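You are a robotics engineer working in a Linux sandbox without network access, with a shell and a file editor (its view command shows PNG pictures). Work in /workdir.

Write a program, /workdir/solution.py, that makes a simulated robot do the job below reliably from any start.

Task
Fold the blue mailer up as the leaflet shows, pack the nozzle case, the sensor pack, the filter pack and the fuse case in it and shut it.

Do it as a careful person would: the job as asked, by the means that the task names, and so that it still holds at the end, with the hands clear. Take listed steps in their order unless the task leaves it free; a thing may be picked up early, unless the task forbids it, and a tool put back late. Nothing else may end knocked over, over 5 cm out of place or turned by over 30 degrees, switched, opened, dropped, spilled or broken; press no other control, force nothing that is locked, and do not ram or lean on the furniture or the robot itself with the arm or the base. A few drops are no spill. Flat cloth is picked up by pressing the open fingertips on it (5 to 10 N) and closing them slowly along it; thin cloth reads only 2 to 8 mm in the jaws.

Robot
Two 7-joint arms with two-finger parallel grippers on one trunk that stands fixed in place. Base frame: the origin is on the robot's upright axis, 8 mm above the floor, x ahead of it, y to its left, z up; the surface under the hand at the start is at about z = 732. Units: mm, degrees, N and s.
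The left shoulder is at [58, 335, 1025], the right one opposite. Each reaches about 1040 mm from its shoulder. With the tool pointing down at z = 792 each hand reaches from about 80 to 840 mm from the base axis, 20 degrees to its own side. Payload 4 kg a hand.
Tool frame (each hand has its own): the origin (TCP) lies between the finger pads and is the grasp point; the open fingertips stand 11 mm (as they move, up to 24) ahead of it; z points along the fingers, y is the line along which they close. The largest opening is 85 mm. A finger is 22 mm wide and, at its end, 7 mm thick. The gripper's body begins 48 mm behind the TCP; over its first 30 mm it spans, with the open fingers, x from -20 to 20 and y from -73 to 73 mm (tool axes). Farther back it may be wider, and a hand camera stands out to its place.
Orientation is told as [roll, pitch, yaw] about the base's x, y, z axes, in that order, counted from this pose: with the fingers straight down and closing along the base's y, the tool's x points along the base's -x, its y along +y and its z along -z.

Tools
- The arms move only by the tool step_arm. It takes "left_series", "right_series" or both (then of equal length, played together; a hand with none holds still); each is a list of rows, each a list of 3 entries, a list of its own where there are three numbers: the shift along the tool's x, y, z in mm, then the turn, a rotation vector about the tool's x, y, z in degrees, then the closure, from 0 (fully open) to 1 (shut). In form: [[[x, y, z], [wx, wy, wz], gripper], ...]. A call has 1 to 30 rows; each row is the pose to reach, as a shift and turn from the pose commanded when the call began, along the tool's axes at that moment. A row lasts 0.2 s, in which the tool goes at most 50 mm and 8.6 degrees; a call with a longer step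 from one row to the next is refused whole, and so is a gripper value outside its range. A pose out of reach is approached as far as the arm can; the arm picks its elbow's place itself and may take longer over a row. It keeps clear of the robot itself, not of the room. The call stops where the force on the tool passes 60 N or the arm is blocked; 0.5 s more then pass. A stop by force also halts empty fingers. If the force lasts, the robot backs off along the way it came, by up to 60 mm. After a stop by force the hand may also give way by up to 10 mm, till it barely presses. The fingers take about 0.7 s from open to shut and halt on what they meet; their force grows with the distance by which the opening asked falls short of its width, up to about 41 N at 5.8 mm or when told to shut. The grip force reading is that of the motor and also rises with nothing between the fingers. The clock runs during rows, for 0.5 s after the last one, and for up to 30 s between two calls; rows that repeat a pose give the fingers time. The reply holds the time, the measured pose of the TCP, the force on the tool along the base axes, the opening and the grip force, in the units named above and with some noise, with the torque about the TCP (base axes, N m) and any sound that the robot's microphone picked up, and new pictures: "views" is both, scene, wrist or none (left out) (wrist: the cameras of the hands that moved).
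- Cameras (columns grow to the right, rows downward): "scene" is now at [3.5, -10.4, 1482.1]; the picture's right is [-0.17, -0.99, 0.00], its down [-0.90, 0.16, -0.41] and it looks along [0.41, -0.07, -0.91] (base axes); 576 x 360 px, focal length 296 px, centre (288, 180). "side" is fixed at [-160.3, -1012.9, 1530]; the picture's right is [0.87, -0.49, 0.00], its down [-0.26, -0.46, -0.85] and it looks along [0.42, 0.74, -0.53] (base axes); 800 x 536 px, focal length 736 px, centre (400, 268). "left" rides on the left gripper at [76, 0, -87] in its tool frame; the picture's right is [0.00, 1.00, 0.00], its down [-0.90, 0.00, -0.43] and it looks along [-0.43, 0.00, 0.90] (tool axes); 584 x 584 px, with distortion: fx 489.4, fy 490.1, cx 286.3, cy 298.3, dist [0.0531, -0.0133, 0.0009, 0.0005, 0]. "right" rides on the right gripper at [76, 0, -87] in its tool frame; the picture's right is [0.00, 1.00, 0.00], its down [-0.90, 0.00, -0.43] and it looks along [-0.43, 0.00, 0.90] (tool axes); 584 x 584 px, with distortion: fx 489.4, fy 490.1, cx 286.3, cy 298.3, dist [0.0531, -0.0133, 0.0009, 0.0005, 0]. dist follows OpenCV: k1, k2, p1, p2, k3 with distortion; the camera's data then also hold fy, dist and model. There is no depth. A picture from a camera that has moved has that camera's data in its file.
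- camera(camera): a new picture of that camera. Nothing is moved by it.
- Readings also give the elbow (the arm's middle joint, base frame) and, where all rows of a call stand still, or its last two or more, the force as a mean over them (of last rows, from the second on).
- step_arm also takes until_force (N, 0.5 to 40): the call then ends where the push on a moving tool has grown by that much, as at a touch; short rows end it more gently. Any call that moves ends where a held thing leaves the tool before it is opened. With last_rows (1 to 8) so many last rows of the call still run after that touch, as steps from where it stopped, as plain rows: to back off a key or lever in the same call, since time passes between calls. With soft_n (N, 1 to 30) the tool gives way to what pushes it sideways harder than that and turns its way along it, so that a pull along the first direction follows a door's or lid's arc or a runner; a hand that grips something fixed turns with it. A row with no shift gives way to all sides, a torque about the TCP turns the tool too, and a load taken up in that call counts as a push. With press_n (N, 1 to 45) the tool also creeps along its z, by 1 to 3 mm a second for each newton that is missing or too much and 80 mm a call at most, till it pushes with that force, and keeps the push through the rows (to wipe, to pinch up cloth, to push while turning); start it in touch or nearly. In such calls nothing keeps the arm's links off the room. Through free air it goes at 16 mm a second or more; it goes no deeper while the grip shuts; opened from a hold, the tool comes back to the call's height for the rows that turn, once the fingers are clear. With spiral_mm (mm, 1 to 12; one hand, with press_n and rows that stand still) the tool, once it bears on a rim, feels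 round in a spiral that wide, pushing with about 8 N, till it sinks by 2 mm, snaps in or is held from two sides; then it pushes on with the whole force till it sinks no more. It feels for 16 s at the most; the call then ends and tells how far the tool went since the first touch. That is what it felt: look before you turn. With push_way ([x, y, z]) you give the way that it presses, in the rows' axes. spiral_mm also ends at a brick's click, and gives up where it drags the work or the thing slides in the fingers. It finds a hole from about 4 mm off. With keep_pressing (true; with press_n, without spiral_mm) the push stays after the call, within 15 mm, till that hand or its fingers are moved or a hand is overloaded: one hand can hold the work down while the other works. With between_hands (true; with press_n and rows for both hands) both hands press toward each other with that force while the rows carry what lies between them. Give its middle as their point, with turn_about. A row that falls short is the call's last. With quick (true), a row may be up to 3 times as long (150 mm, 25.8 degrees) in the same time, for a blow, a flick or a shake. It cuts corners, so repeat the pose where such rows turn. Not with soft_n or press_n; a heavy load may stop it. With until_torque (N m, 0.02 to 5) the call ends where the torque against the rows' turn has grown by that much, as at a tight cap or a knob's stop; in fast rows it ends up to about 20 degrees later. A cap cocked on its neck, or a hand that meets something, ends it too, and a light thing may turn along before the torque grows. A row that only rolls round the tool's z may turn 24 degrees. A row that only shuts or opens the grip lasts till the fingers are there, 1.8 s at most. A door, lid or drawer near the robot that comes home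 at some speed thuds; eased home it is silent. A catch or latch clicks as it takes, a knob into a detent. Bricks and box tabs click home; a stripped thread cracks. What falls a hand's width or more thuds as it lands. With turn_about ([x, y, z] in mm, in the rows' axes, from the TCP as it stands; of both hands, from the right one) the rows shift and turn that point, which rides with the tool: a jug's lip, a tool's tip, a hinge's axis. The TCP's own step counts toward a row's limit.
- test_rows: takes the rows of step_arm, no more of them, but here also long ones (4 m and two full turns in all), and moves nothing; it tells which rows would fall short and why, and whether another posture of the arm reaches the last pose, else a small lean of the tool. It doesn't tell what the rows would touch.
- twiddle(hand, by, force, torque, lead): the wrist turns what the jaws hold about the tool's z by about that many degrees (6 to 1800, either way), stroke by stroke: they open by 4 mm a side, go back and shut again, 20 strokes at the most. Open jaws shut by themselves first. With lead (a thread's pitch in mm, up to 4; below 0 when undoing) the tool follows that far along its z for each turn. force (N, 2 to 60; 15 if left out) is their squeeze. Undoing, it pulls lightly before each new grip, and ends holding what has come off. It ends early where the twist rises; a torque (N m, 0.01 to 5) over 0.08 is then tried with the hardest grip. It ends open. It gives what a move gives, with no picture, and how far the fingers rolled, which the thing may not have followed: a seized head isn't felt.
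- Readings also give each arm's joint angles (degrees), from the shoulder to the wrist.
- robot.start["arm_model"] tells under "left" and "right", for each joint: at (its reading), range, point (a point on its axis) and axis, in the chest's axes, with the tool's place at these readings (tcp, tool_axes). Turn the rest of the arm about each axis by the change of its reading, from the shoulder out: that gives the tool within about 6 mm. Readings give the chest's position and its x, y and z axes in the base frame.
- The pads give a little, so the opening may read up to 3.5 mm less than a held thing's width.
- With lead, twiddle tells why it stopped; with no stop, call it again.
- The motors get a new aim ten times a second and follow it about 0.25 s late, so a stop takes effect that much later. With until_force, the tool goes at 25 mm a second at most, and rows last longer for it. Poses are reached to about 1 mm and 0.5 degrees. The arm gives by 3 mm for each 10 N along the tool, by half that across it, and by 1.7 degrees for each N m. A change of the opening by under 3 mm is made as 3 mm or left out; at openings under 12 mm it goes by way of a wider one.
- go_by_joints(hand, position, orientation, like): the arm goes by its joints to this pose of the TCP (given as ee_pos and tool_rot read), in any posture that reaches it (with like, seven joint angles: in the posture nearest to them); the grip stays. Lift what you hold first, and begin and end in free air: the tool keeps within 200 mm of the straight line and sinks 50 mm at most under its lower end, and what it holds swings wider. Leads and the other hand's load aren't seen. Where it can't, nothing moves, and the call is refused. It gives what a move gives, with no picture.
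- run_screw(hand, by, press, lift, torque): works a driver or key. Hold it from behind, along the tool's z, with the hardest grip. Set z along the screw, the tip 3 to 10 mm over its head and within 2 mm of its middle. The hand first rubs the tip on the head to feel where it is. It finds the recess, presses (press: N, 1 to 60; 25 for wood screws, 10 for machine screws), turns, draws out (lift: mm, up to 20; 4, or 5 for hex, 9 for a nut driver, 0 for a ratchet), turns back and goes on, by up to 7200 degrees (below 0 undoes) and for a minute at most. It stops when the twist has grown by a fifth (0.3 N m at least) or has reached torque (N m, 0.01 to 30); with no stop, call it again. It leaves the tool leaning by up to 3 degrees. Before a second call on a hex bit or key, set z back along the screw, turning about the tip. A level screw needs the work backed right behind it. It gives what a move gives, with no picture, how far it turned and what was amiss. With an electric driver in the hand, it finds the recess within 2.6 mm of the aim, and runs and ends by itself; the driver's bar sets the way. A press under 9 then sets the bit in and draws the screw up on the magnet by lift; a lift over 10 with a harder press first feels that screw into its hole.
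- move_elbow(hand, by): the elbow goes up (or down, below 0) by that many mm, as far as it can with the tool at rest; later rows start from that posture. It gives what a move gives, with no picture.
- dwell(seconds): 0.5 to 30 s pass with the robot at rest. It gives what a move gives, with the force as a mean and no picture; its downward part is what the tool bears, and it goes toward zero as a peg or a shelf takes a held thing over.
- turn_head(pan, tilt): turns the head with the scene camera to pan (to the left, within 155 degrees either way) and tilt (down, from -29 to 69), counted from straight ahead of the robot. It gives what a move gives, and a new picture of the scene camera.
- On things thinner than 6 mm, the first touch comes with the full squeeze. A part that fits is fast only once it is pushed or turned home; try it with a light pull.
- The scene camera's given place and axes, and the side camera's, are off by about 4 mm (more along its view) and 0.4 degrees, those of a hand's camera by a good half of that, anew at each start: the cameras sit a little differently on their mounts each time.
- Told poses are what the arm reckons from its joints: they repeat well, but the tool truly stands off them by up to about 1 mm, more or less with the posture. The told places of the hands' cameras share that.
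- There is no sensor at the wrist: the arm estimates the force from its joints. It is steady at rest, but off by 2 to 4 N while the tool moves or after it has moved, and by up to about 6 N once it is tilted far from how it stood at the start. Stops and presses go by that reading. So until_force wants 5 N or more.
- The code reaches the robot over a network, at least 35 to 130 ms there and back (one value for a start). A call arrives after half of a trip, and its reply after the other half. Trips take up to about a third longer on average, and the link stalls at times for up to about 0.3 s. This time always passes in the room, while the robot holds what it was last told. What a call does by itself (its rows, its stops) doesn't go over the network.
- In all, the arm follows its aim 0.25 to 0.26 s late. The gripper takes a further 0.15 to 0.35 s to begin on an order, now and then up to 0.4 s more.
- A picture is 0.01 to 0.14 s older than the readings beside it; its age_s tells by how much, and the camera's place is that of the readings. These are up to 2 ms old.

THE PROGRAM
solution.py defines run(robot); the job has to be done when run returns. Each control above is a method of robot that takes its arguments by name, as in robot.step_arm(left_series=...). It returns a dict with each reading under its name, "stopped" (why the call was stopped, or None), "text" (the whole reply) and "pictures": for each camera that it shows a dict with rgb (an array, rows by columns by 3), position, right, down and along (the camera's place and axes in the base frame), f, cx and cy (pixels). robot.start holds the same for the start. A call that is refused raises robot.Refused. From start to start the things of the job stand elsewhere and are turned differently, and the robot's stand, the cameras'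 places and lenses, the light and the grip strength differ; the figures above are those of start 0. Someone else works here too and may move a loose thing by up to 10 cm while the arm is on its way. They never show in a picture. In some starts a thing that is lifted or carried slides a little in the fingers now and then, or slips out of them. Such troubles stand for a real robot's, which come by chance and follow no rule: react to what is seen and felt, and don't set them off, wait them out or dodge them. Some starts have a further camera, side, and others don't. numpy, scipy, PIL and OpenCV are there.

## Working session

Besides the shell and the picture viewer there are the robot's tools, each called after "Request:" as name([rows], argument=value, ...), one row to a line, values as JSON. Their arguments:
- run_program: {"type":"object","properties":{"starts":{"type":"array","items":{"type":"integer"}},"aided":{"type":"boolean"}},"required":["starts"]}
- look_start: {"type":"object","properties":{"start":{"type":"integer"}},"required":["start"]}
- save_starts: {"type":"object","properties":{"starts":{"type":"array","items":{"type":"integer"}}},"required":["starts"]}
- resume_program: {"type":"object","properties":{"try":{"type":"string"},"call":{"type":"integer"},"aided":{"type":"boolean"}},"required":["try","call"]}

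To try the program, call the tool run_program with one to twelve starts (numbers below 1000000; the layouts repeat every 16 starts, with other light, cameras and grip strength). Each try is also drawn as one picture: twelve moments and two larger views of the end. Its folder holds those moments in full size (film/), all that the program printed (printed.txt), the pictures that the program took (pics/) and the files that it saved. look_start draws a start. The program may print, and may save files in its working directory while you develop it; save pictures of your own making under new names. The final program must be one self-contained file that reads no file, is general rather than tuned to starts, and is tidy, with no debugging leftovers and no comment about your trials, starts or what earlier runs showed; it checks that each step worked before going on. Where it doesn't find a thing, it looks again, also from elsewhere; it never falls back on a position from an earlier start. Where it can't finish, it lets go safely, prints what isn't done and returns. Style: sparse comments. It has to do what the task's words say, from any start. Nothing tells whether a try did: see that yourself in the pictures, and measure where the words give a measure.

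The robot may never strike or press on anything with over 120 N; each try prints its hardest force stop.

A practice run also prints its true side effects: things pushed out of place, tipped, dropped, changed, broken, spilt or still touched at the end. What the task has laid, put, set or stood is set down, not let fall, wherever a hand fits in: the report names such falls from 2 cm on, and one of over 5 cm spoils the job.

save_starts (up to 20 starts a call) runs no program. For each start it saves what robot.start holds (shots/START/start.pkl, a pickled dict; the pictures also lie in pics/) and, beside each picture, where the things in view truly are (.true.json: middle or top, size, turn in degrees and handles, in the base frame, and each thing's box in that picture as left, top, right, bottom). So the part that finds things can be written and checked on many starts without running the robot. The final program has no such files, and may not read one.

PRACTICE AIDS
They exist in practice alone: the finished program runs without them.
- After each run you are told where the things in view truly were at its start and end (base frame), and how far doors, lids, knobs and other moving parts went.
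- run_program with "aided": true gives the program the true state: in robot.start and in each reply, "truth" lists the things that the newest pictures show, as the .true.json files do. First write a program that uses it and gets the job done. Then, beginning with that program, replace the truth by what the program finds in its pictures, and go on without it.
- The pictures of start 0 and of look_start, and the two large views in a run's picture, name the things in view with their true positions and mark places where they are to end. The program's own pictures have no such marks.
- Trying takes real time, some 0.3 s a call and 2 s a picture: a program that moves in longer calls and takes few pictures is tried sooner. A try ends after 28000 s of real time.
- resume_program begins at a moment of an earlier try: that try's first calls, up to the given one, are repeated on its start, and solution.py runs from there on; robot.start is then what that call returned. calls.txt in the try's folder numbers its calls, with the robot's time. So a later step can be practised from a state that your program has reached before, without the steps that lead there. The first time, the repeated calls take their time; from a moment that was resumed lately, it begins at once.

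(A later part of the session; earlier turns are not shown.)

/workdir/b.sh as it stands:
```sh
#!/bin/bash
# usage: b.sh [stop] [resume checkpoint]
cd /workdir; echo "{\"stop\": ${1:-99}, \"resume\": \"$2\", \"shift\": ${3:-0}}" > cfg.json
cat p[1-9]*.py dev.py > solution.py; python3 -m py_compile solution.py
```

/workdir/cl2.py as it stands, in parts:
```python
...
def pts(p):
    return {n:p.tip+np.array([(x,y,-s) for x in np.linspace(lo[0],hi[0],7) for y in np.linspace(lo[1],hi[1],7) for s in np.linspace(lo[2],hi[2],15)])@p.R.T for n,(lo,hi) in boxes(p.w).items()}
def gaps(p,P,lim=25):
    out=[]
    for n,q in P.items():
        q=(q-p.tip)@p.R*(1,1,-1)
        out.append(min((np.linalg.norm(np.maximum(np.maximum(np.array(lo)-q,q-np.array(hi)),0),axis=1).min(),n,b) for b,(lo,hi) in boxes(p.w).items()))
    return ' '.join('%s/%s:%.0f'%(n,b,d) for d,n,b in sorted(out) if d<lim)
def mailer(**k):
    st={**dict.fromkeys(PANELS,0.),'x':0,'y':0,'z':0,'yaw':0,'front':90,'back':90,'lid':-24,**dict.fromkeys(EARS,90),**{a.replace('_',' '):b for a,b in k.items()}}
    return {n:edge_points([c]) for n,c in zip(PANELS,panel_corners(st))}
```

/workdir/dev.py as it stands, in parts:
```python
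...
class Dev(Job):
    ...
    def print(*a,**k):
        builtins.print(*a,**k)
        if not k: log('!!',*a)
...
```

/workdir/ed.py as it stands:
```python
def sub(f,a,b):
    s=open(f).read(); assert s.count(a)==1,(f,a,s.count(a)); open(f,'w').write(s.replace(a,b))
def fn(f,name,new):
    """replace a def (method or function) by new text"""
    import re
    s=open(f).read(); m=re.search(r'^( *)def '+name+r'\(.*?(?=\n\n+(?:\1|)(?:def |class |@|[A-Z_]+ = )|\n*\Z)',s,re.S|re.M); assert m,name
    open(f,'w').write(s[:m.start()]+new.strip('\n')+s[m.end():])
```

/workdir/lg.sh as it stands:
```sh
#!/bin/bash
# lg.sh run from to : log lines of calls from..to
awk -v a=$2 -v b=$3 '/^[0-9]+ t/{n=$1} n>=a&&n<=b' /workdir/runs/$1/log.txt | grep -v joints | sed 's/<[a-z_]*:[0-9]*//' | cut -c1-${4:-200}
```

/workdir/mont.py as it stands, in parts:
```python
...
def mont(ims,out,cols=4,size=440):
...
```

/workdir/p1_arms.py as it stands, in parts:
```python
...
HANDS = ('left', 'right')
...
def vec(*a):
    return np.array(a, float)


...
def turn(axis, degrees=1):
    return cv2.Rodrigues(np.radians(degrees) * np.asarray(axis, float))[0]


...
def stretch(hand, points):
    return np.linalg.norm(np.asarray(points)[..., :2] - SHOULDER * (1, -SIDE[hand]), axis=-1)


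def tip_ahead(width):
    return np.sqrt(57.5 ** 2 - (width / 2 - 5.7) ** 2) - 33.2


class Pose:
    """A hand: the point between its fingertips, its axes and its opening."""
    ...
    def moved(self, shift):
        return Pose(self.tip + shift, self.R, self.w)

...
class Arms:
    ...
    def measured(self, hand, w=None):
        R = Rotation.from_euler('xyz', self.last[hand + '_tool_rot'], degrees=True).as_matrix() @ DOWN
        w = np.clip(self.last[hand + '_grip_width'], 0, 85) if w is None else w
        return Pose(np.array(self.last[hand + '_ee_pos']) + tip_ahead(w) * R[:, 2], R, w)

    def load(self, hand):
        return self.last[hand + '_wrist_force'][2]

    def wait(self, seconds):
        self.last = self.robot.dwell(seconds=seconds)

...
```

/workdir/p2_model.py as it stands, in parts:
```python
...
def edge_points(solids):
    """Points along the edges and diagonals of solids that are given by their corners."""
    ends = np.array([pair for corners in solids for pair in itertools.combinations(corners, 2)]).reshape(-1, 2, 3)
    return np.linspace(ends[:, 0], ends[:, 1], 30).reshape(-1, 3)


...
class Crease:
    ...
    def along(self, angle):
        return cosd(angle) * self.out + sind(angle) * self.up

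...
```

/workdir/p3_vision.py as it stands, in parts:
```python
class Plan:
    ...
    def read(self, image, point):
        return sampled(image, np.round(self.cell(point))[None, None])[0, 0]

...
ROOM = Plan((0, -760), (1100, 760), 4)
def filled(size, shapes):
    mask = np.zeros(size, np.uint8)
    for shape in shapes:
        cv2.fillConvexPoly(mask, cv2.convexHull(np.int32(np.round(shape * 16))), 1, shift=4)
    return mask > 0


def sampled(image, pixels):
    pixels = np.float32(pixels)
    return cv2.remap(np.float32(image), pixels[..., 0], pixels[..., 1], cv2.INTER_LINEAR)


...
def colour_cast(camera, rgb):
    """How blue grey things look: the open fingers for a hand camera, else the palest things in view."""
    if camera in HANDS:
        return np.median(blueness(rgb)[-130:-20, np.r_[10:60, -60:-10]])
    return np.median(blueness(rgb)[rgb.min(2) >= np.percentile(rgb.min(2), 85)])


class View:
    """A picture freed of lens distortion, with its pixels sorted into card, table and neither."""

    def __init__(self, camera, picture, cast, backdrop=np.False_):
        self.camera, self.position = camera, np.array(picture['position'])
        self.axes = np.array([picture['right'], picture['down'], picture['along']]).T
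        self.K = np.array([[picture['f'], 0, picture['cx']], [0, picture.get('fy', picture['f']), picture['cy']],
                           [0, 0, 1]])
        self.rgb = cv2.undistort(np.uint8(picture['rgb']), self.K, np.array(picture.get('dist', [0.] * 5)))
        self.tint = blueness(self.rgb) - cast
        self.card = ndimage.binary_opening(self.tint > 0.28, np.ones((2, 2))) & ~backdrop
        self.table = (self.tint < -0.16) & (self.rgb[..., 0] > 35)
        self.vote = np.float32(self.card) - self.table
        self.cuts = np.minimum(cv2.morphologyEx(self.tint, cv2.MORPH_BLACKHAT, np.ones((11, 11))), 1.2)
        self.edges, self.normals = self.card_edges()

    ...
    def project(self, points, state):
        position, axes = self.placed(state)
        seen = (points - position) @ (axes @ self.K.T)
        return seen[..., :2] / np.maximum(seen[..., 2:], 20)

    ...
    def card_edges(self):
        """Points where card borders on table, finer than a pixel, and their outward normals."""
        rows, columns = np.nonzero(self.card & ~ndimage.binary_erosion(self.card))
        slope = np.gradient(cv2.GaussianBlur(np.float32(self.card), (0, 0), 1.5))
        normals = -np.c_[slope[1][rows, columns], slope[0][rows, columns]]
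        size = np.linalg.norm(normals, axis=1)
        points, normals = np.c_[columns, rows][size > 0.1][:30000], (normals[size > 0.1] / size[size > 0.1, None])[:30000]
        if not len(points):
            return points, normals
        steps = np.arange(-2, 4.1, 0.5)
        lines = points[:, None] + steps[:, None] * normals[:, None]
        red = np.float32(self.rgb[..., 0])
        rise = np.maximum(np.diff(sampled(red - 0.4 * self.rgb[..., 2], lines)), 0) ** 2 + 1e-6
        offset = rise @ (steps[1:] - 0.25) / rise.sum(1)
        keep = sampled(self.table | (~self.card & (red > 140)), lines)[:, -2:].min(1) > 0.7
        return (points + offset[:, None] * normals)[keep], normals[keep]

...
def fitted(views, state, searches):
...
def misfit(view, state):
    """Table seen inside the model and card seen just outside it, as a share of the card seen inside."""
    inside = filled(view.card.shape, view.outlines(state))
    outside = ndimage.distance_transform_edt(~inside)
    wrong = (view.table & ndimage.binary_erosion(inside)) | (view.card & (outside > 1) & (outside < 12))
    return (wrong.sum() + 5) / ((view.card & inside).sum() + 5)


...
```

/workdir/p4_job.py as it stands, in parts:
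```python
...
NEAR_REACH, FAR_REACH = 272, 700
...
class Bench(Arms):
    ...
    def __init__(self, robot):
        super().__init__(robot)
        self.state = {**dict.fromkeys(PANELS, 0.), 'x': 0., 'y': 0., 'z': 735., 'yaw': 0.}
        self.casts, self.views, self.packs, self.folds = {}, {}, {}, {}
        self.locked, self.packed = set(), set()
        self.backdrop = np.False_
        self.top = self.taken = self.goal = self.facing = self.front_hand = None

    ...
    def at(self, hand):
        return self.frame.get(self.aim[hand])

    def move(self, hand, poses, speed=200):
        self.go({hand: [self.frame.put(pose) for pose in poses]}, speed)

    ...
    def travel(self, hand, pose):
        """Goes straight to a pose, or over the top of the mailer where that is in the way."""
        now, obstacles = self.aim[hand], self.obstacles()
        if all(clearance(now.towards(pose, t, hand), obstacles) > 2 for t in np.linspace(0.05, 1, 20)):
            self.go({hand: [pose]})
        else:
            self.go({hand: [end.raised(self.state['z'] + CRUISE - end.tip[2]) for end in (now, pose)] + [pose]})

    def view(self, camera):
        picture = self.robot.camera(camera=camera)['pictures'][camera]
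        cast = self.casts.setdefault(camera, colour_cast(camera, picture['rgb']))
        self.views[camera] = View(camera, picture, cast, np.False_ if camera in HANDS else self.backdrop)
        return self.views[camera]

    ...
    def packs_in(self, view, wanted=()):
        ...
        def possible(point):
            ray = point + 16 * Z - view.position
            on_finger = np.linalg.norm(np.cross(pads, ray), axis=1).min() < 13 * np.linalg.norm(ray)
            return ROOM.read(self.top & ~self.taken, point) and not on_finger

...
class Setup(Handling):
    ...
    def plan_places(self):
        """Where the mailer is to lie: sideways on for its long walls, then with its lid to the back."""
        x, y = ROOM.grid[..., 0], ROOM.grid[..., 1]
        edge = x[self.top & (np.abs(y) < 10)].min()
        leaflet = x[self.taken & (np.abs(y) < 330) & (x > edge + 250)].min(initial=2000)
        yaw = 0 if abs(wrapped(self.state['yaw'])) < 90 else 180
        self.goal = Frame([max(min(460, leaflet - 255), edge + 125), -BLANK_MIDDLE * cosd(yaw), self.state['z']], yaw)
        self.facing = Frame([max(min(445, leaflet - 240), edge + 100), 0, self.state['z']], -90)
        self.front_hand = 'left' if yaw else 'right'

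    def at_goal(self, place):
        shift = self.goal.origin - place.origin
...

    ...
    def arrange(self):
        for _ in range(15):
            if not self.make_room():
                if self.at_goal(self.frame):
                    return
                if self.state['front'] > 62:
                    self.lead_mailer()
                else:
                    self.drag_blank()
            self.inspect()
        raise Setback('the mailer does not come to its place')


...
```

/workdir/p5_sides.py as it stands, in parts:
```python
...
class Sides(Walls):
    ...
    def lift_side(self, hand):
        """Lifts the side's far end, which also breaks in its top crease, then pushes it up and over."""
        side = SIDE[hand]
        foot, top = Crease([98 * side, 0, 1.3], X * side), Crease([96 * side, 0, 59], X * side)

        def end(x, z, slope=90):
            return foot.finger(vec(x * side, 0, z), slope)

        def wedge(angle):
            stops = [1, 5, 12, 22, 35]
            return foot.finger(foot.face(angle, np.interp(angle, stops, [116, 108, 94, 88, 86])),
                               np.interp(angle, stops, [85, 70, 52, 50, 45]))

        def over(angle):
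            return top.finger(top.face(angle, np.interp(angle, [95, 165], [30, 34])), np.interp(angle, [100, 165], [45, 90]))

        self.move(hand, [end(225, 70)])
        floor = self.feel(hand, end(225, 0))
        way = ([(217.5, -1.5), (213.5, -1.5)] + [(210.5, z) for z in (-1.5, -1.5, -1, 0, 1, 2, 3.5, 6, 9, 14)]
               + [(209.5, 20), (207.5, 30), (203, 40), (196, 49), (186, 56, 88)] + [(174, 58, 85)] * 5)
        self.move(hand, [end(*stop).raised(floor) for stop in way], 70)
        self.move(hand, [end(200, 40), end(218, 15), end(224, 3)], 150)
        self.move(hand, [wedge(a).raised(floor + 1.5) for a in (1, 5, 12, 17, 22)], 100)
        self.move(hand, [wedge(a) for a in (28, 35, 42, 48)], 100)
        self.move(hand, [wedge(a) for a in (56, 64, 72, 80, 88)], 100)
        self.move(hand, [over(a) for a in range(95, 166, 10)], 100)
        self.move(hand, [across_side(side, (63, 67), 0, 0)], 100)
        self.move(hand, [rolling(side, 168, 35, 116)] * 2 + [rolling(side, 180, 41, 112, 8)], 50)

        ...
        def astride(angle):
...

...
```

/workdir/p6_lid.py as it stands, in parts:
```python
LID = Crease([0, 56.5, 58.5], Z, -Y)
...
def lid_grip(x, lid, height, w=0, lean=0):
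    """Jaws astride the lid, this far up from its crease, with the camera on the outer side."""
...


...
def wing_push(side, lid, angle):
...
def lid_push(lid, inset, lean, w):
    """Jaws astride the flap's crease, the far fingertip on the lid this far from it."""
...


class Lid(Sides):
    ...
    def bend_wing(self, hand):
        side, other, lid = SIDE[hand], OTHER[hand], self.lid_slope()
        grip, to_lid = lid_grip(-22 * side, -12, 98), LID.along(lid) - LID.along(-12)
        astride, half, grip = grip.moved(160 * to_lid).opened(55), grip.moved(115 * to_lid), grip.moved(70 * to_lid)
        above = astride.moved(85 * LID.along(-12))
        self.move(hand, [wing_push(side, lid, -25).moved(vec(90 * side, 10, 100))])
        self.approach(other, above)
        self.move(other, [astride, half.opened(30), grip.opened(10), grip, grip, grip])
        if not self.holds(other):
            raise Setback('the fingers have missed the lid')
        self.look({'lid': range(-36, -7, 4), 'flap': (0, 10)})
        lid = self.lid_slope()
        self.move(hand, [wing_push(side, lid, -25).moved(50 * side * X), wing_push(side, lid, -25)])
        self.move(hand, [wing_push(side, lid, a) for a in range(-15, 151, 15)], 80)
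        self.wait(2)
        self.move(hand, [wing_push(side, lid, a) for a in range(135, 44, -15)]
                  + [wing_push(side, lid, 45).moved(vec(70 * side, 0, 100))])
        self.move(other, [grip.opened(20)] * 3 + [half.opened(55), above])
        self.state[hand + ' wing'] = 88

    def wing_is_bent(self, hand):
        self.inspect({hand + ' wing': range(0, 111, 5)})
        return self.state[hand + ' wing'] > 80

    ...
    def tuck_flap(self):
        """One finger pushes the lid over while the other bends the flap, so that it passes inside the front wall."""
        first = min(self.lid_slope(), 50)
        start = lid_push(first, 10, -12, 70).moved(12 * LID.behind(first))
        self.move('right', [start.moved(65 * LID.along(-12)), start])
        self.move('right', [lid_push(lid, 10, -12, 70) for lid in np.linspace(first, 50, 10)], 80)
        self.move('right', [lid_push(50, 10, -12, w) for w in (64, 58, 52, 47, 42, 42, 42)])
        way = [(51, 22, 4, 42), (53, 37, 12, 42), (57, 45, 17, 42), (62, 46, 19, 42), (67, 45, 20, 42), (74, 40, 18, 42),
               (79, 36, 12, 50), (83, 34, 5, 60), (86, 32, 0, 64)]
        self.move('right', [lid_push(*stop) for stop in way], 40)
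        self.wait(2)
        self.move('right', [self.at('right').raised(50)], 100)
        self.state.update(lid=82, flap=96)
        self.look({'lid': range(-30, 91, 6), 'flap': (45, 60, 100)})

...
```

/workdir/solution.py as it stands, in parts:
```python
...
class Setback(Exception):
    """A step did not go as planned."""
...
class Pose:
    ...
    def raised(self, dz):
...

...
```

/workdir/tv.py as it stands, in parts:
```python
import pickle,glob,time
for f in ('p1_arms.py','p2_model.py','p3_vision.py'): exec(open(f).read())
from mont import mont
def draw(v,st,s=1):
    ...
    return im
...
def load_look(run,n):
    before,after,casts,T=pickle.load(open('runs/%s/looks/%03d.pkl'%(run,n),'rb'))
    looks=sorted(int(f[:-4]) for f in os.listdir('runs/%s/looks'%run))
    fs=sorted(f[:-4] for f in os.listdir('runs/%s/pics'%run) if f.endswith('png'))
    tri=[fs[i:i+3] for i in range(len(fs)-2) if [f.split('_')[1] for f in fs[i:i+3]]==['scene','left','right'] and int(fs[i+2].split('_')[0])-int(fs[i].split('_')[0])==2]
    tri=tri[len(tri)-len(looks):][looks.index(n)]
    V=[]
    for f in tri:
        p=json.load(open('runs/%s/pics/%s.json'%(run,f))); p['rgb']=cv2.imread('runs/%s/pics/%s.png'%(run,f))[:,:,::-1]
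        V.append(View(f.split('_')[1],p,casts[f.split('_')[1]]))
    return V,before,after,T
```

View /workdir/v/a.png

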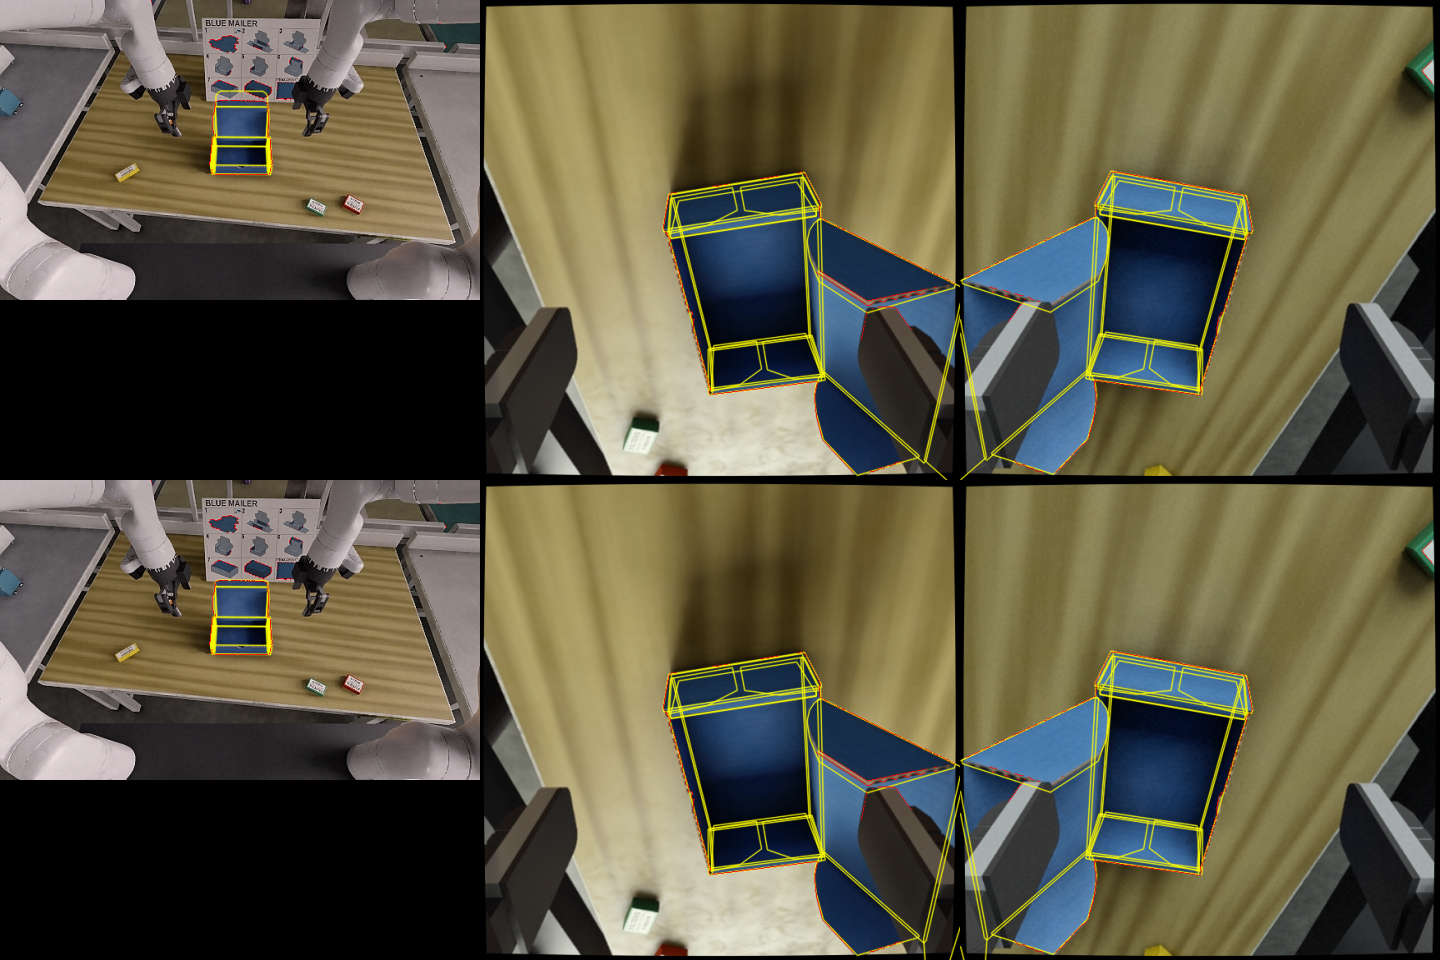

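```bash
cd /workdir && cat l3.sh; ./l3.sh 073_start5 231 268 | cut -c1-190; echo; ./l3.sh 073_start7 221 260 | cut -c1-190
```

```text
#!/bin/bash
R=${1:-$(ls runs | tail -1)}
./lg.sh $R ${2:-0} ${3:-9999} 200 | grep -v -E "LOOK|SEE|approach|play:|feel|stand_by" | sed -E 's/ (lid|flap|[RL]fe|[RL]be)=[-0-9]+//g; s/; the commanded.*//'
233 t387 hold_side:3 |l -94.0,0.9,35.5 w9.7 F-2,-4,22 M0,-0 y-0 back=88 front=88 Li=87 Lo=90 Lt=94
237 t389 lift_side:16 |r 236.2,-1.4,70.0 w0.0 F2,1,-1 M-1,-1 y0 back=88 front=88 Li=87 Lo=90 Lt=94
240 t396 lift_side:20 |r 184.8,-0.4,56.2 w0.0 F0,0,-2 M-2,-0 y0 Li=87 Lo=90 Lt=94
241 t398 lift_side:21 |r 234.9,-0.6,2.7 w0.0 F-0,1,0 M-2,-0 y0 back=88 Li=87 Lo=90 Lt=94
242 t400 lift_side:22 |r 188.5,-0.3,26.9 w0.0 F-0,-0,-1 M-2,1 y0 back=88 Li=87 Lo=90 Lt=94
243 t401 lift_side:23 |r 164.3,-0.7,56.7 w0.0 F-0,-1,-1 M-2,1 y0 Li=87 Lo=90 Lt=94
244 t403 lift_side:24 |r 109.3,-0.7,79.4 w0.0 F1,-0,0 M-2,1 y0 Li=87 Lo=90 Lt=94
245 t405 lift_side:25 |r 74.1,-0.1,69.0 w0.0 F0,0,-0 M-2,1 y0 Li=87 Lo=90 Lt=94
246 t408 lift_side:26 |r 63.3,-0.8,69.1 w0.0 F1,1,-2 M-2,1 y0 front=88 Li=87 Lo=90 Lt=94
247 t410 lift_side:27 |r 83.3,-0.1,59.0 w58.0 F-0,1,0 M-1,1 y0 Li=86 Lo=90 Lt=94
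248 t411 roll_side:3 |r 78.4,-0.6,38.5 w46.0 F-0,0,-1 M-1,-0 y0 front=88 Li=86 Lo=90 Lt=94
249 t413 roll_side:4 |r 89.6,-0.8,18.1 w31.5 F0,2,-1 M-0,-0 y0 front=88 Li=86 Lo=90 Lt=94
250 t416 wait |l -94.9,1.0,32.7 w9.7 F-0,-4,13 |r 89.9,-0.6,18.1 w31.5 F1,2,-1 M-0,-0 y0 front=88 Li=86 Lo=90 Lt=94
251 t418 roll_side:7 |r 97.7,-0.3,17.3 w12.8 F-2,0,-1 M-0,-0 y0 Li=86 Lo=90 Lt=94
252 t420 roll_side:10 |r 98.0,-0.9,6.2 w12.8 F0,2,0 M-0,-0 y0 Li=86 Lo=90 Lt=94
253 t422 roll_side:10 |r 95.9,0.2,4.3 w10.1 F1,-1,10 M-0,-0 y0 Li=86 Lo=90 Lt=94
254 t425 roll_side:12 |r 92.9,0.0,79.3 w0.0 F1,1,-0 M-0,-0 y0 Li=86 Lo=90 Lt=94
255 t426 press:2 |r 92.9,0.0,66.1 w0.0 F0,1,1 M-0,-0 y0 Li=86 Lo=90 Lt=94
256 t427 press:6 |r 92.5,-0.8,49.8 w0.0 F-1,0,1 M-0,-0 y0 Li=86 Lo=90 Lt=94
257 t428 press:6 |r 92.8,-0.5,44.2 w0.0 F1,1,1 M-0,-0 y0 Li=86 Lo=90 Lt=94
258 t428 press:6 |r 91.2,-0.0,43.5 w0.0 F1,-1,10 M-0,-0 y0 Li=86 Lo=90 Lt=94
259 t429 press:6 |r 89.2,-0.0,43.0 w0.0 F-1,-4,20 M-0,-0 y0 Li=86 Lo=90 Lt=94
!! Setback: the fingers find nothing to press on
260 t432 withdraw:10 |r 89.5,-0.5,152.8 w0.0 F0,1,-0 M-0,-0 y0 back=88 front=90 Li=86 Lo=90 Lt=94
261 t435 withdraw:10 |l -93.9,0.2,142.0 w25.2 F-0,-0,-0 M-0,-0 y0 Li=86 Lo=90 Lt=93
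268 t445 hold_side:3 |l -93.9,1.1,34.9 w9.7 F-1,-2,17 M1,-0 y0 back=88 front=90 Li=87 Lo=90 Lt=93

224 t358 hold_ears:5 |r 95.4,0.1,16.9 w2.7 F2,-2,-2 M-0,0 y0 back=70 front=76
225 t360 hold_ears:6 |r 94.5,1.8,2.3 w2.7 F3,-4,26 M-0,0 y0 back=85 front=92
229 t362 lift_side:16 |l -236.2,-0.4,69.1 w0.0 F2,-1,-2 M-0,-0 y-0 back=85 front=92
232 t369 lift_side:20 |l -185.8,0.5,56.8 w0.0 F-1,0,-3 M-0,-1 y-0 back=85 front=92 Li=16 Lo=9 Lt=49
233 t371 lift_side:21 |l -235.7,-0.0,3.7 w0.0 F0,-1,0 M-0,-1 y-0 back=85 front=92 Li=5 Lo=1 Lt=22
234 t373 lift_side:22 |l -188.6,0.1,27.8 w0.0 F0,-2,-2 M-0,-1 y-0 back=85 front=92 Li=8 Lo=8 Lt=33
235 t375 lift_side:23 |l -164.5,0.2,57.0 w0.0 F-0,-1,-4 M-0,-1 y-0 Li=11 Lo=30 Lt=40
236 t377 lift_side:24 |l -110.4,-0.0,80.0 w0.0 F-2,-1,-2 M-0,-1 y-0 Li=10 Lo=71 Lt=38
237 t380 lift_side:25 |l -74.0,-0.2,70.3 w0.0 F-2,-3,1 M-0,-1 y-0 Li=14 Lo=90 Lt=61
238 t383 lift_side:26 |l -62.8,-0.2,69.0 w0.0 F3,-0,1 M-0,-1 y-0 Li=13 Lo=90 Lt=69
239 t385 lift_side:27 |l -82.4,-0.3,59.5 w58.8 F-1,1,0 M-0,-1 y-0 Li=16 Lo=89 Lt=74
240 t386 roll_side:3 |l -77.3,-0.6,39.1 w45.2 F-0,-1,1 M-0,-1 y-0 front=92 Li=50 Lo=90 Lt=70
241 t388 roll_side:4 |l -90.0,-0.5,19.1 w30.8 F-1,-0,3 M-0,-1 y-0 Li=90 Lo=90 Lt=70
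242 t390 wait |l -90.2,-0.6,18.7 w31.3 F-1,0,2 |r 93.3,1.4,2.4 w3.2 F3,-4,26 M-0,-1 y-0 Li=91 Lo=90 Lt=70
243 t393 roll_side:7 |l -97.5,-0.5,16.8 w14.8 F-2,-1,2 M-0,-0 y-0 Li=112 Lo=90 Lt=68
244 t395 roll_side:10 |l -97.4,-0.0,13.1 w15.1 F-4,-2,13 M-0,-0 y-0 Li=112 Lo=90 Lt=68
245 t397 roll_side:10 |l -97.4,0.3,11.7 w14.8 F-7,-6,26 M-0,-0 y-0 Li=112 Lo=90 Lt=68
246 t400 roll_side:12 |l -92.5,-0.1,78.3 w0.0 F1,-2,-3 M-0,-0 y-0 Li=102 Lo=90 Lt=65
247 t401 press:2 |l -91.9,-0.3,65.3 w0.0 F1,-1,-0 M-0,-0 y-0 Li=100 Lo=90 Lt=64
248 t402 press:6 |l -91.8,-0.8,60.8 w0.0 F-2,-6,21 M-0,-0 y-0 Li=89 Lo=89 Lt=72
249 t403 press:6 |l -91.8,-0.7,60.5 w0.0 F-3,-7,27 M-0,-0 y-0 Li=86 Lo=89 Lt=74
250 t404 roll_side:14 |l -92.6,0.3,121.5 w0.0 F-2,-2,0 M-0,-0 y-0 back=85 front=92 Li=85 Lt=72
251 t408 fold_side:13 |r 93.6,1.7,92.1 w29.9 F2,-2,1 M-0,-0 y-0 Li=65 Lo=52 Lt=40
260 t428 hold_ears:5 |r 94.8,-0.4,6.9 w2.7 F1,-4,2 M0,0 y-0 back=82 front=84
```

```bash
cd /workdir && cat > t.py <<'E'
exec(open('tv.py').read())
ims=[]
for run in ('073_start11','073_start14'):
    f0=sorted(os.listdir('runs/%s/looks'%run))[0]
    b,a,casts,T=pickle.load(open('runs/%s/looks/%s'%(run,f0),'rb'))
    fs=sorted(f[:-4] for f in os.listdir('runs/%s/pics'%run) if f.endswith('png'))
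    print(fs[:14]); M=[]
    for f in fs[:13]:
        if f.startswith('000') or 'side' in f: continue
        p=json.load(open('runs/%s/pics/%s.json'%(run,f))); p['rgb']=cv2.imread('runs/%s/pics/%s.png'%(run,f))[:,:,::-1]
        v=View(f.split('_')[1],p,casts[f.split('_')[1]]); M.append((misfit(v,a),f,v)); print(f,round(M[-1][0],3),v.card.sum())
    v=max(M,key=lambda m:m[0])[2]; ims+=[draw(v,a),np.uint8(np.dstack([v.card,v.card*0,v.table])*255)]
mont(ims,'v/a.png',4,360)
E
python3 t.py
```

```text
['000_left', '000_right', '000_scene', '000_side', '005_scene', '006_scene', '010_left', '011_right', '015_left', '016_right', '020_left', '021_right', '028_scene', '029_scene']
005_scene 0.001 11925
006_scene 0.001 11890
010_left 0.049 129980
011_right 0.005 130073
015_left 0.003 148551
016_right 0.005 138748
020_left 0.005 139821
021_right 0.003 136522
028_scene 0.001 11914
['000_left', '000_right', '000_scene', '000_side', '005_scene', '006_scene', '010_left', '011_right', '015_left', '016_right', '020_left', '021_right', '028_scene', '029_scene']
005_scene 0.006 11213
006_scene 0.006 11197
010_left 0.045 97512
011_right 0.004 101930
015_left 0.002 141094
016_right 0.0 129549
020_left 0.002 130967
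021_right 0.002 126249
028_scene 0.006 11264
```

View /workdir/v/a.png

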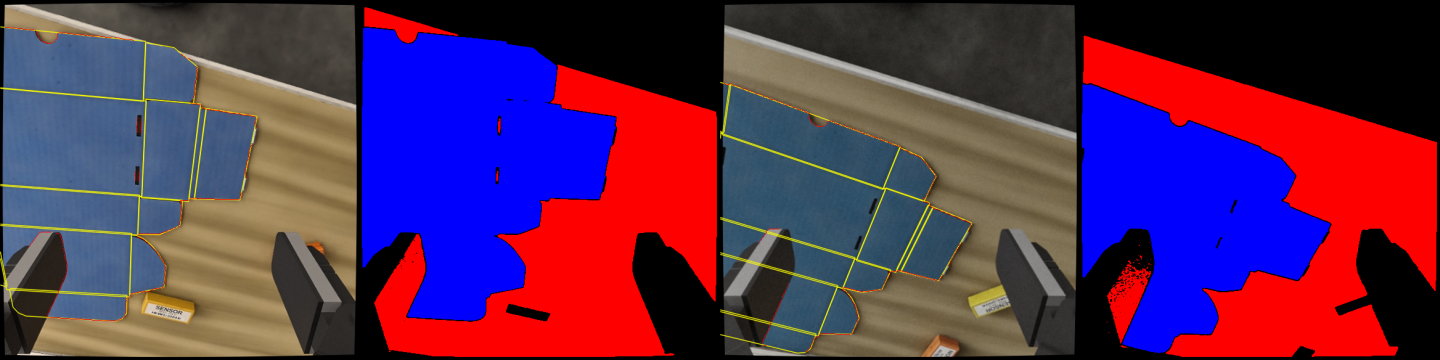

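```bash
cd /workdir && cp p[1-9]*.py keep/ && python3 - <<'E'
from ed import *
fn('p2_model.py','clearance','''
def finger_blocks(w):
    """One finger as blocks, by their low and high corners: across the pad, outwards, and back from the tip."""
    pad = w / 2
    return [((-11, pad, 0), (11, pad + 7, 38)), ((-7, pad, 6), (7, pad + 12.5, 44)),
            ((-14, pad, 44), (14, pad + 31, 60))]


def finger_corners(pose):
    return [pose.tip + np.array(list(itertools.product(*zip(*block)))) * (1, sign, -1) @ pose.R.T
            for block in finger_blocks(pose.w) for sign in (1, -1)]


def clearance(pose, solids):
    """How far a gripper stays from some solids."""
    points = (edge_points(solids) - pose.tip) @ pose.R * (1, 1, -1)
    points[:, 1] = np.abs(points[:, 1])
    blocks = finger_blocks(pose.w) + [((-19, 0, 60), (19, 60 + 0.15 * pose.w, 105)), ((-58, 0, 95), (90, 40, 330))]
    return min(np.linalg.norm(points - np.clip(points, low, high), axis=1).min(initial=99) for low, high in blocks)
''')
sub('p3_vision.py','def __init__(self, camera, picture, cast, backdrop=np.False_):','def __init__(self, camera, picture, cast, backdrop=np.False_, fingers=()):')
sub('p3_vision.py','''        self.card = ndimage.binary_opening(self.tint > 0.28, np.ones((2, 2))) & ~backdrop
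        self.table = (self.tint < -0.16) & (self.rgb[..., 0] > 35)
        self.vote = np.float32(self.card) - self.table
''','''        hidden = ndimage.binary_dilation(filled(self.tint.shape, [self.project(c, {}) for c in fingers]), iterations=14)
        self.card = ndimage.binary_opening(self.tint > 0.28, np.ones((2, 2))) & ~backdrop & ~hidden
        self.table = (self.tint < -0.16) & (self.rgb[..., 0] > 35) & ~hidden
        self.pale = (self.rgb[..., 0] > 140) & ~self.card & ~hidden
        self.vote = np.float32(np.select([self.card, self.table], [1, -1], 0 if camera in HANDS else -0.2))
''')
sub('p3_vision.py','''        red = np.float32(self.rgb[..., 0])
        rise = np.maximum(np.diff(sampled(red - 0.4 * self.rgb[..., 2], lines)), 0) ** 2 + 1e-6''','''        rise = np.maximum(np.diff(sampled(self.rgb[..., 0] - 0.4 * self.rgb[..., 2], lines)), 0) ** 2 + 1e-6''')
sub('p3_vision.py','self.table | (~self.card & (red > 140))','self.table | self.pale')
sub('p4_job.py','''        self.views[camera] = View(camera, picture, cast, np.False_ if camera in HANDS else self.backdrop)
''','''        if camera in HANDS:
            self.views[camera] = View(camera, picture, cast, fingers=finger_corners(self.measured(camera)))
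        else:
            self.views[camera] = View(camera, picture, cast, self.backdrop)
''')
sub('tv.py',"        V.append(View(f.split('_')[1],p,casts[f.split('_')[1]]))","""        c=f.split('_')[1]; F=()
        if c in HANDS:
            A=np.array([p['right'],p['down'],p['along']]).T; R=A@np.array([[0,1,0],[-.903,0,-.43],[-.43,0,.903]]); tcp=p['position']-R@vec(76,0,-87)
            F=finger_corners(Pose(tcp+tip_ahead(85)*R[:,2],R,85))
        V.append(View(c,p,casts[c],fingers=F))""")
E
cat > t.py <<'E'
exec(open('tv.py').read())
import re
ims=[]
for run in sorted(r for r in os.listdir('runs') if r.startswith('073')):
    t=open('runs/%s/printed.txt'%run).read(); at={int(i):int(n)-1 for i,n in re.findall(r'(\d+):\d+@(\d+)',t)}
    o=[run]
    for i,k,tn,se in ((7,'left wing','left lid wing',{'left wing':range(0,111,5)}),(8,'right wing','right lid wing',{'right wing':range(0,111,5)}),(9,'flap','tuck flap',{'flap': range(0, 91, 6), 'lid': range(-40, 1, 5)})):
        if i not in at: continue
        V,b,a,T=load_look(run,at[i] if (run,i)!=('073_start0',9) else 303)
        n=fitted(V,b,[se]); o.append('%s %.0f->%.0f/%.0f mis %s'%(k,a[k],n[k],T[tn]['now'],','.join('%.3f'%misfit(v,n) for v in V)))
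        if i==8 and len(ims)<4: ims.append(draw(V[1+len(ims)%2],n)//2+np.uint8(V[1+len(ims)%2].vote==0)[...,None]*np.uint8([0,90,0]))
    print(*o,sep=' | ')
mont(ims,'v/a.png',4,360)
E
python3 t.py
```

```text
073_start0 | left wing 91->90/85 mis 0.070,0.007,0.003 | right wing 92->92/89 mis 0.075,0.007,0.004 | flap 0->53/51 mis 0.024,0.006,0.004
073_start1 | left wing 95->95/88 mis 0.091,0.006,0.003 | right wing 86->86/83 mis 0.087,0.005,0.006 | flap 55->55/52 mis 0.070,0.006,0.005
073_start10 | left wing 93->94/88 mis 0.001,0.006,0.004 | right wing 92->92/90 mis 0.001,0.006,0.002 | flap 54->54/52 mis 0.001,0.006,0.002
073_start11 | left wing 91->91/85 mis 0.001,0.007,0.002 | right wing 91->91/87 mis 0.002,0.007,0.005 | flap 58->58/52 mis 0.001,0.009,0.005
073_start14 | left wing -1->-1/0 mis 0.018,0.003,0.001
073_start2 | left wing 88->88/83 mis 0.078,0.007,0.002 | right wing 91->91/90 mis 0.081,0.006,0.002 | flap 55->55/52 mis 0.023,0.006,0.002
073_start4 | left wing 87->87/82 mis 0.077,0.013,0.003 | right wing 94->94/88 mis 0.070,0.010,0.002 | flap 52->0/51 mis 0.062,0.009,0.002
073_start5 | left wing 92->93/86 mis 0.053,0.007,0.003 | right wing 94->93/88 mis 0.062,0.006,0.002 | flap 57->56/52 mis 0.019,0.006,0.004
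073_start6 | left wing 90->90/85 mis 0.004,0.007,0.003 | right wing 93->93/88 mis 0.003,0.007,0.003 | flap 56->56/52 mis 0.003,0.006,0.004
073_start7 | left wing 96->96/87 mis 0.023,0.007,0.003 | right wing 85->86/83 mis 0.025,0.005,0.005 | flap 55->56/52 mis 0.001,0.006,0.007
073_start8 | left wing 93->93/83 mis 0.004,0.007,0.002 | right wing 92->92/89 mis 0.004,0.007,0.004 | flap 54->54/52 mis 0.002,0.006,0.004
073_start9 | left wing 95->95/86 mis 0.001,0.008,0.003 | right wing 91->91/88 mis 0.003,0.008,0.004 | flap 56->56/52 mis 0.001,0.007,0.004
```

View /workdir/v/a.png

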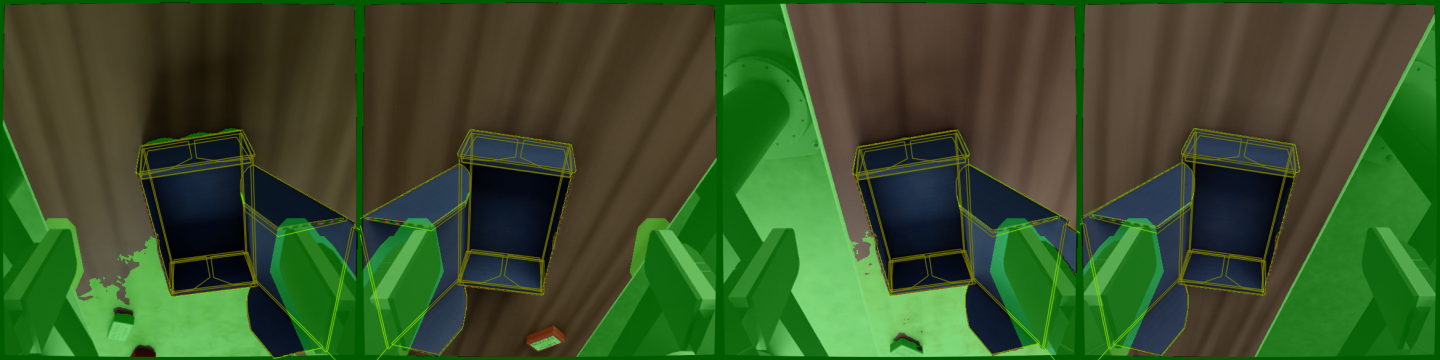

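```bash
cd /workdir && python3 - <<'E'
from ed import *
sub('p6_lid.py',"        above = astride.moved(85 * LID.along(-12))\n","        above = Pose(astride.tip + 85 * LID.along(-12), turn(X, 12) @ grip.R, 55)\n")
sub('p6_lid.py',"""range(-15, 151, 15)], 80)
        self.wait(2)
        self.move(hand, [wing_push(side, lid, a) for a in range(135, 44, -15)]""","""range(-17, 164, 15)], 80)
        self.wait(3)
        self.move(hand, [wing_push(side, lid, a) for a in range(150, 44, -15)]""")
sub('p6_lid.py',"return self.state[hand + ' wing'] > 80","return self.state[hand + ' wing'] > 86")
sub('p4_job.py',"edge + 100), 0,","edge + 90), 0,")
sub('p4_job.py',"            return ROOM.read(self.top & ~self.taken, point) and not on_finger","""            in_reach = min(stretch(hand, point) for hand in HANDS) < FAR_REACH + 150
            return ROOM.read(self.top & ~self.taken, point) and in_reach and not on_finger""")
E
cat > t.py <<'E'
exec(open('cl2.py').read())
for lid in (-17,-26):
  for a in (150,163):
    p=wing_push(-1,lid,a); print(lid,a,p.tip.round(),gaps(p,mailer(lid=lid,flap=8,left_wing=a)),'|',gaps(p,pts(lid_grip(22,-12,98).moved(70*(LID.along(-30)-LID.along(-12))))))
E
python3 t.py; grep -h "~~" runs/073*/log.txt | wc -l; for r in runs/073*; do echo $r; grep -B1 -A1 "~~" $r/log.txt | grep -A1 "~~" | grep -v "^--" | awk '/~~/{l=$0; next} !/carry|drag_blank|lead_mailer|tuck_flap|play/{print l " || " substr($0,1,60)}'; done | head -70
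```

```text
-17 150 [-59.  52. 127.] left wing/fol+:0 flap/body:15 lid/pad+:18 | box/vis:14 body/kn2+:18 kn+/kn2+:24
-17 163 [-55.  59. 125.] left wing/fol+:0 lid/pad+:11 flap/body:11 | box/vis:9 body/kn2+:14 kn+/kn2+:19 palm/kn2+:22 kn2+/kn2+:22 el+/kn2+:24
-26 150 [-59.  63. 127.] left wing/fol+:0 lid/pad+:20 flap/cam:25 | box/vis:14 body/kn2+:15 kn+/kn2+:24
-26 163 [-55.  69. 124.] left wing/pad+:0 lid/pad+:13 flap/el-:20 | box/vis:9 body/kn2+:13 kn+/kn2+:19 palm/kn2+:22 kn2+/kn2+:22 el+/kn2+:24
281
runs/073_start0
    ~~ 375 sensor pack 449,-43,743 -> 449,-61,743 tilt 0 || 375 t590 spread_packs:6 |l 3.9,3.4,79.3 w45.2 F0,0,-1 M0,-0 
runs/073_start1
    ~~ 36 sensor pack 596,182,750 -> 582,139,750 tilt 0 || 36 t52 travel:4 |l -114.6,342.1,41.0 w44.3 F-0,1,0 M1,-0 y0 
    ~~ 366 sensor pack 451,-45,753 -> 452,-64,753 tilt 0 || 366 t554 spread_packs:6 |l 3.9,4.1,79.7 w45.0 F-0,0,-1 M2,1 
    ~~ 468 fuse case 429,-9,752 -> 403,-12,752 tilt 0 ||     >> 468 stopped in row 10 (left hand): the held thing lef
    ~~ 484 fuse case 384,-17,752 -> 409,9,752 tilt 0 || 484 t705 approach:2 |r 0.0,-57.1,97.9 w34.4 F0,-1,-0 M-31,24
runs/073_start10
    ~~ 36 filter pack 379,-230,748 -> 370,-185,748 tilt 0 || 36 t55 travel:4 |r 177.4,235.0,40.0 w72.2 F-0,1,-0 M-0,-0 y0
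    ~~ 38 filter pack 368,-174,748 -> 365,-162,748 tilt 0 || 38 t56 travel:4 |r 184.0,178.8,104.8 w85.0 F-0,0,0 M-0,-0 y0
    ~~ 351 sensor pack 435,-38,751 -> 435,-58,751 tilt 0 || 351 t572 spread_packs:6 |l 3.5,4.4,79.7 w45.6 F1,-0,-0 M1,0 
runs/073_start11
    ~~ 461 sensor pack 459,-35,743 -> 460,-54,743 tilt 0 || 461 t762 spread_packs:6 |l 3.4,4.4,79.8 w44.7 F1,-0,-2 M1,-0
runs/073_start14
runs/073_start2
    ~~ 373 sensor pack 447,-36,749 -> 447,-54,749 tilt 0 || 373 t602 spread_packs:6 |l 3.7,3.0,79.2 w45.2 F0,0,0 M0,-1 y
runs/073_start4
    ~~ 380 sensor pack 448,-35,745 -> 447,-54,745 tilt 0 || 380 t593 spread_packs:6 |l 4.0,3.7,79.9 w44.8 F-0,1,-1 M0,0 
    ~~ 402 filter pack 523,430,742 -> 505,388,742 tilt 0 ||     >> 402 stopped in row 10 (left hand): the held thing lef
    ~~ 481 fuse case 430,1,745 -> 402,3,745 tilt 0 ||     >> 481 stopped in row 10 (left hand): the held thing lef
    ~~ 485 fuse case 402,3,745 -> 389,0,745 tilt 0 ||     >> 485 stopped in row 11 (right hand): the held thing le
    ~~ 488 fuse case 389,1,745 -> 360,0,745 tilt 0 ||     >> 488 stopped in row 3 (right hand): the held thing lef
    ~~ 499 fuse case 359,0,745 -> 388,-15,745 tilt 0 || 499 t745 approach:2 |l 1.9,-57.7,114.3 w44.4 F11,6,29 M-17,-
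    ~~ 505 fuse case 388,-15,745 -> 359,-16,745 tilt 0 || 505 t751 withdraw:10 |l -22.9,17.4,224.8 w60.8 F2,-1,-1 M0,-
    ~~ 510 fuse case 359,-16,745 -> 374,-55,745 tilt 0 || 510 t760 approach:2 |l 0.2,-57.2,98.3 w34.0 F1,-1,0 M40,17 y
    ~~ 545 fuse case 419,-1,745 -> 375,6,745 tilt 0 ||     >> 545 stopped in row 10 (left hand): the held thing lef
    ~~ 551 fuse case 370,2,745 -> 347,-3,745 tilt 0 ||     >> 551 stopped in row 3 (right hand): the held thing lef
    ~~ 565 fuse case 343,-10,745 -> 373,-37,745 tilt 0 ||     >> 565 stopped in row 7 (left hand): the held thing left
    ~~ 603 fuse case 408,-1,745 -> 372,9,745 tilt 0 ||     >> 603 stopped in row 3 (left hand): the held thing left
    ~~ 609 fuse case 369,-1,745 -> 343,-3,745 tilt 0 ||     >> 609 stopped in row 3 (right hand): the held thing lef
runs/073_start5
    ~~ 99 sensor pack 649,223,741 -> 733,242,741 tilt 0 || 99 t146 travel:4 |l -198.7,-163.8,41.3 w44.1 F0,0,-0 M0,-1 y
    ~~ 389 sensor pack 691,249,741 -> 605,233,741 tilt 0 ||     >> 389 stopped in row 10 (left hand): the held thing lef
    ~~ 422 sensor pack 455,-42,744 -> 454,-61,744 tilt 0 || 422 t673 spread_packs:6 |l 4.4,3.7,78.4 w45.1 F0,0,-0 M-1,-1
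runs/073_start6
    ~~ 383 sensor pack 436,-37,759 -> 436,-56,759 tilt 0 || 383 t604 spread_packs:6 |l 4.0,4.3,78.3 w44.6 F3,0,-1 M1,-1 
runs/073_start7
    ~~ 428 sensor pack 458,-46,750 -> 458,-65,750 tilt 0 || 428 t700 spread_packs:6 |l 4.1,4.5,77.8 w45.2 F-1,-0,0 M1,0 
runs/073_start8
    ~~ 410 sensor pack 459,-42,755 -> 459,-58,755 tilt 0 || 410 t650 spread_packs:6 |l 4.9,5.0,80.2 w45.0 F-0,1,-1 M2,0 
runs/073_start9
    ~~ 368 sensor pack 488,-44,742 -> 489,-62,742 tilt 0 || 368 t599 spread_packs:6 |l 3.9,4.3,79.5 w45.2 F0,0,1 M1,0 y-
```

```bash
cd /workdir && python3 - <<'E'
from ed import *
sub('p6_lid.py',"range(-17, 164, 15)","range(-20, 161, 15)")
sub('p6_lid.py',"""        self.move('right', [lid_push(lid, 10, -12, 70) for lid in np.linspace(first, 50, 10)], 80)
""","""        free = self.load('right')
        self.move('right', [lid_push(lid, 10, -12, 70) for lid in np.linspace(first, 50, 10)], 80)
        if self.load('right') > free + 9:
            raise Setback('a wing has caught on a side wall')
""")
sub('p4_job.py',"""                if self.at_goal(self.frame):
                    return""","""                lid_in_the_way = self.packed and self.state['lid'] > -5
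                if self.at_goal(self.frame) or lid_in_the_way:
                    return""")
sub('p5_sides.py',"""        self.move(hand, [end(*stop).raised(floor) for stop in way], 70)""","""        give = len(self.locked) * foot.out
        self.move(hand, [end(*stop).moved(floor * Z - give) for stop in way], 70)""")
E
./b.sh && grep -c . solution.py
```

```text
1349
```

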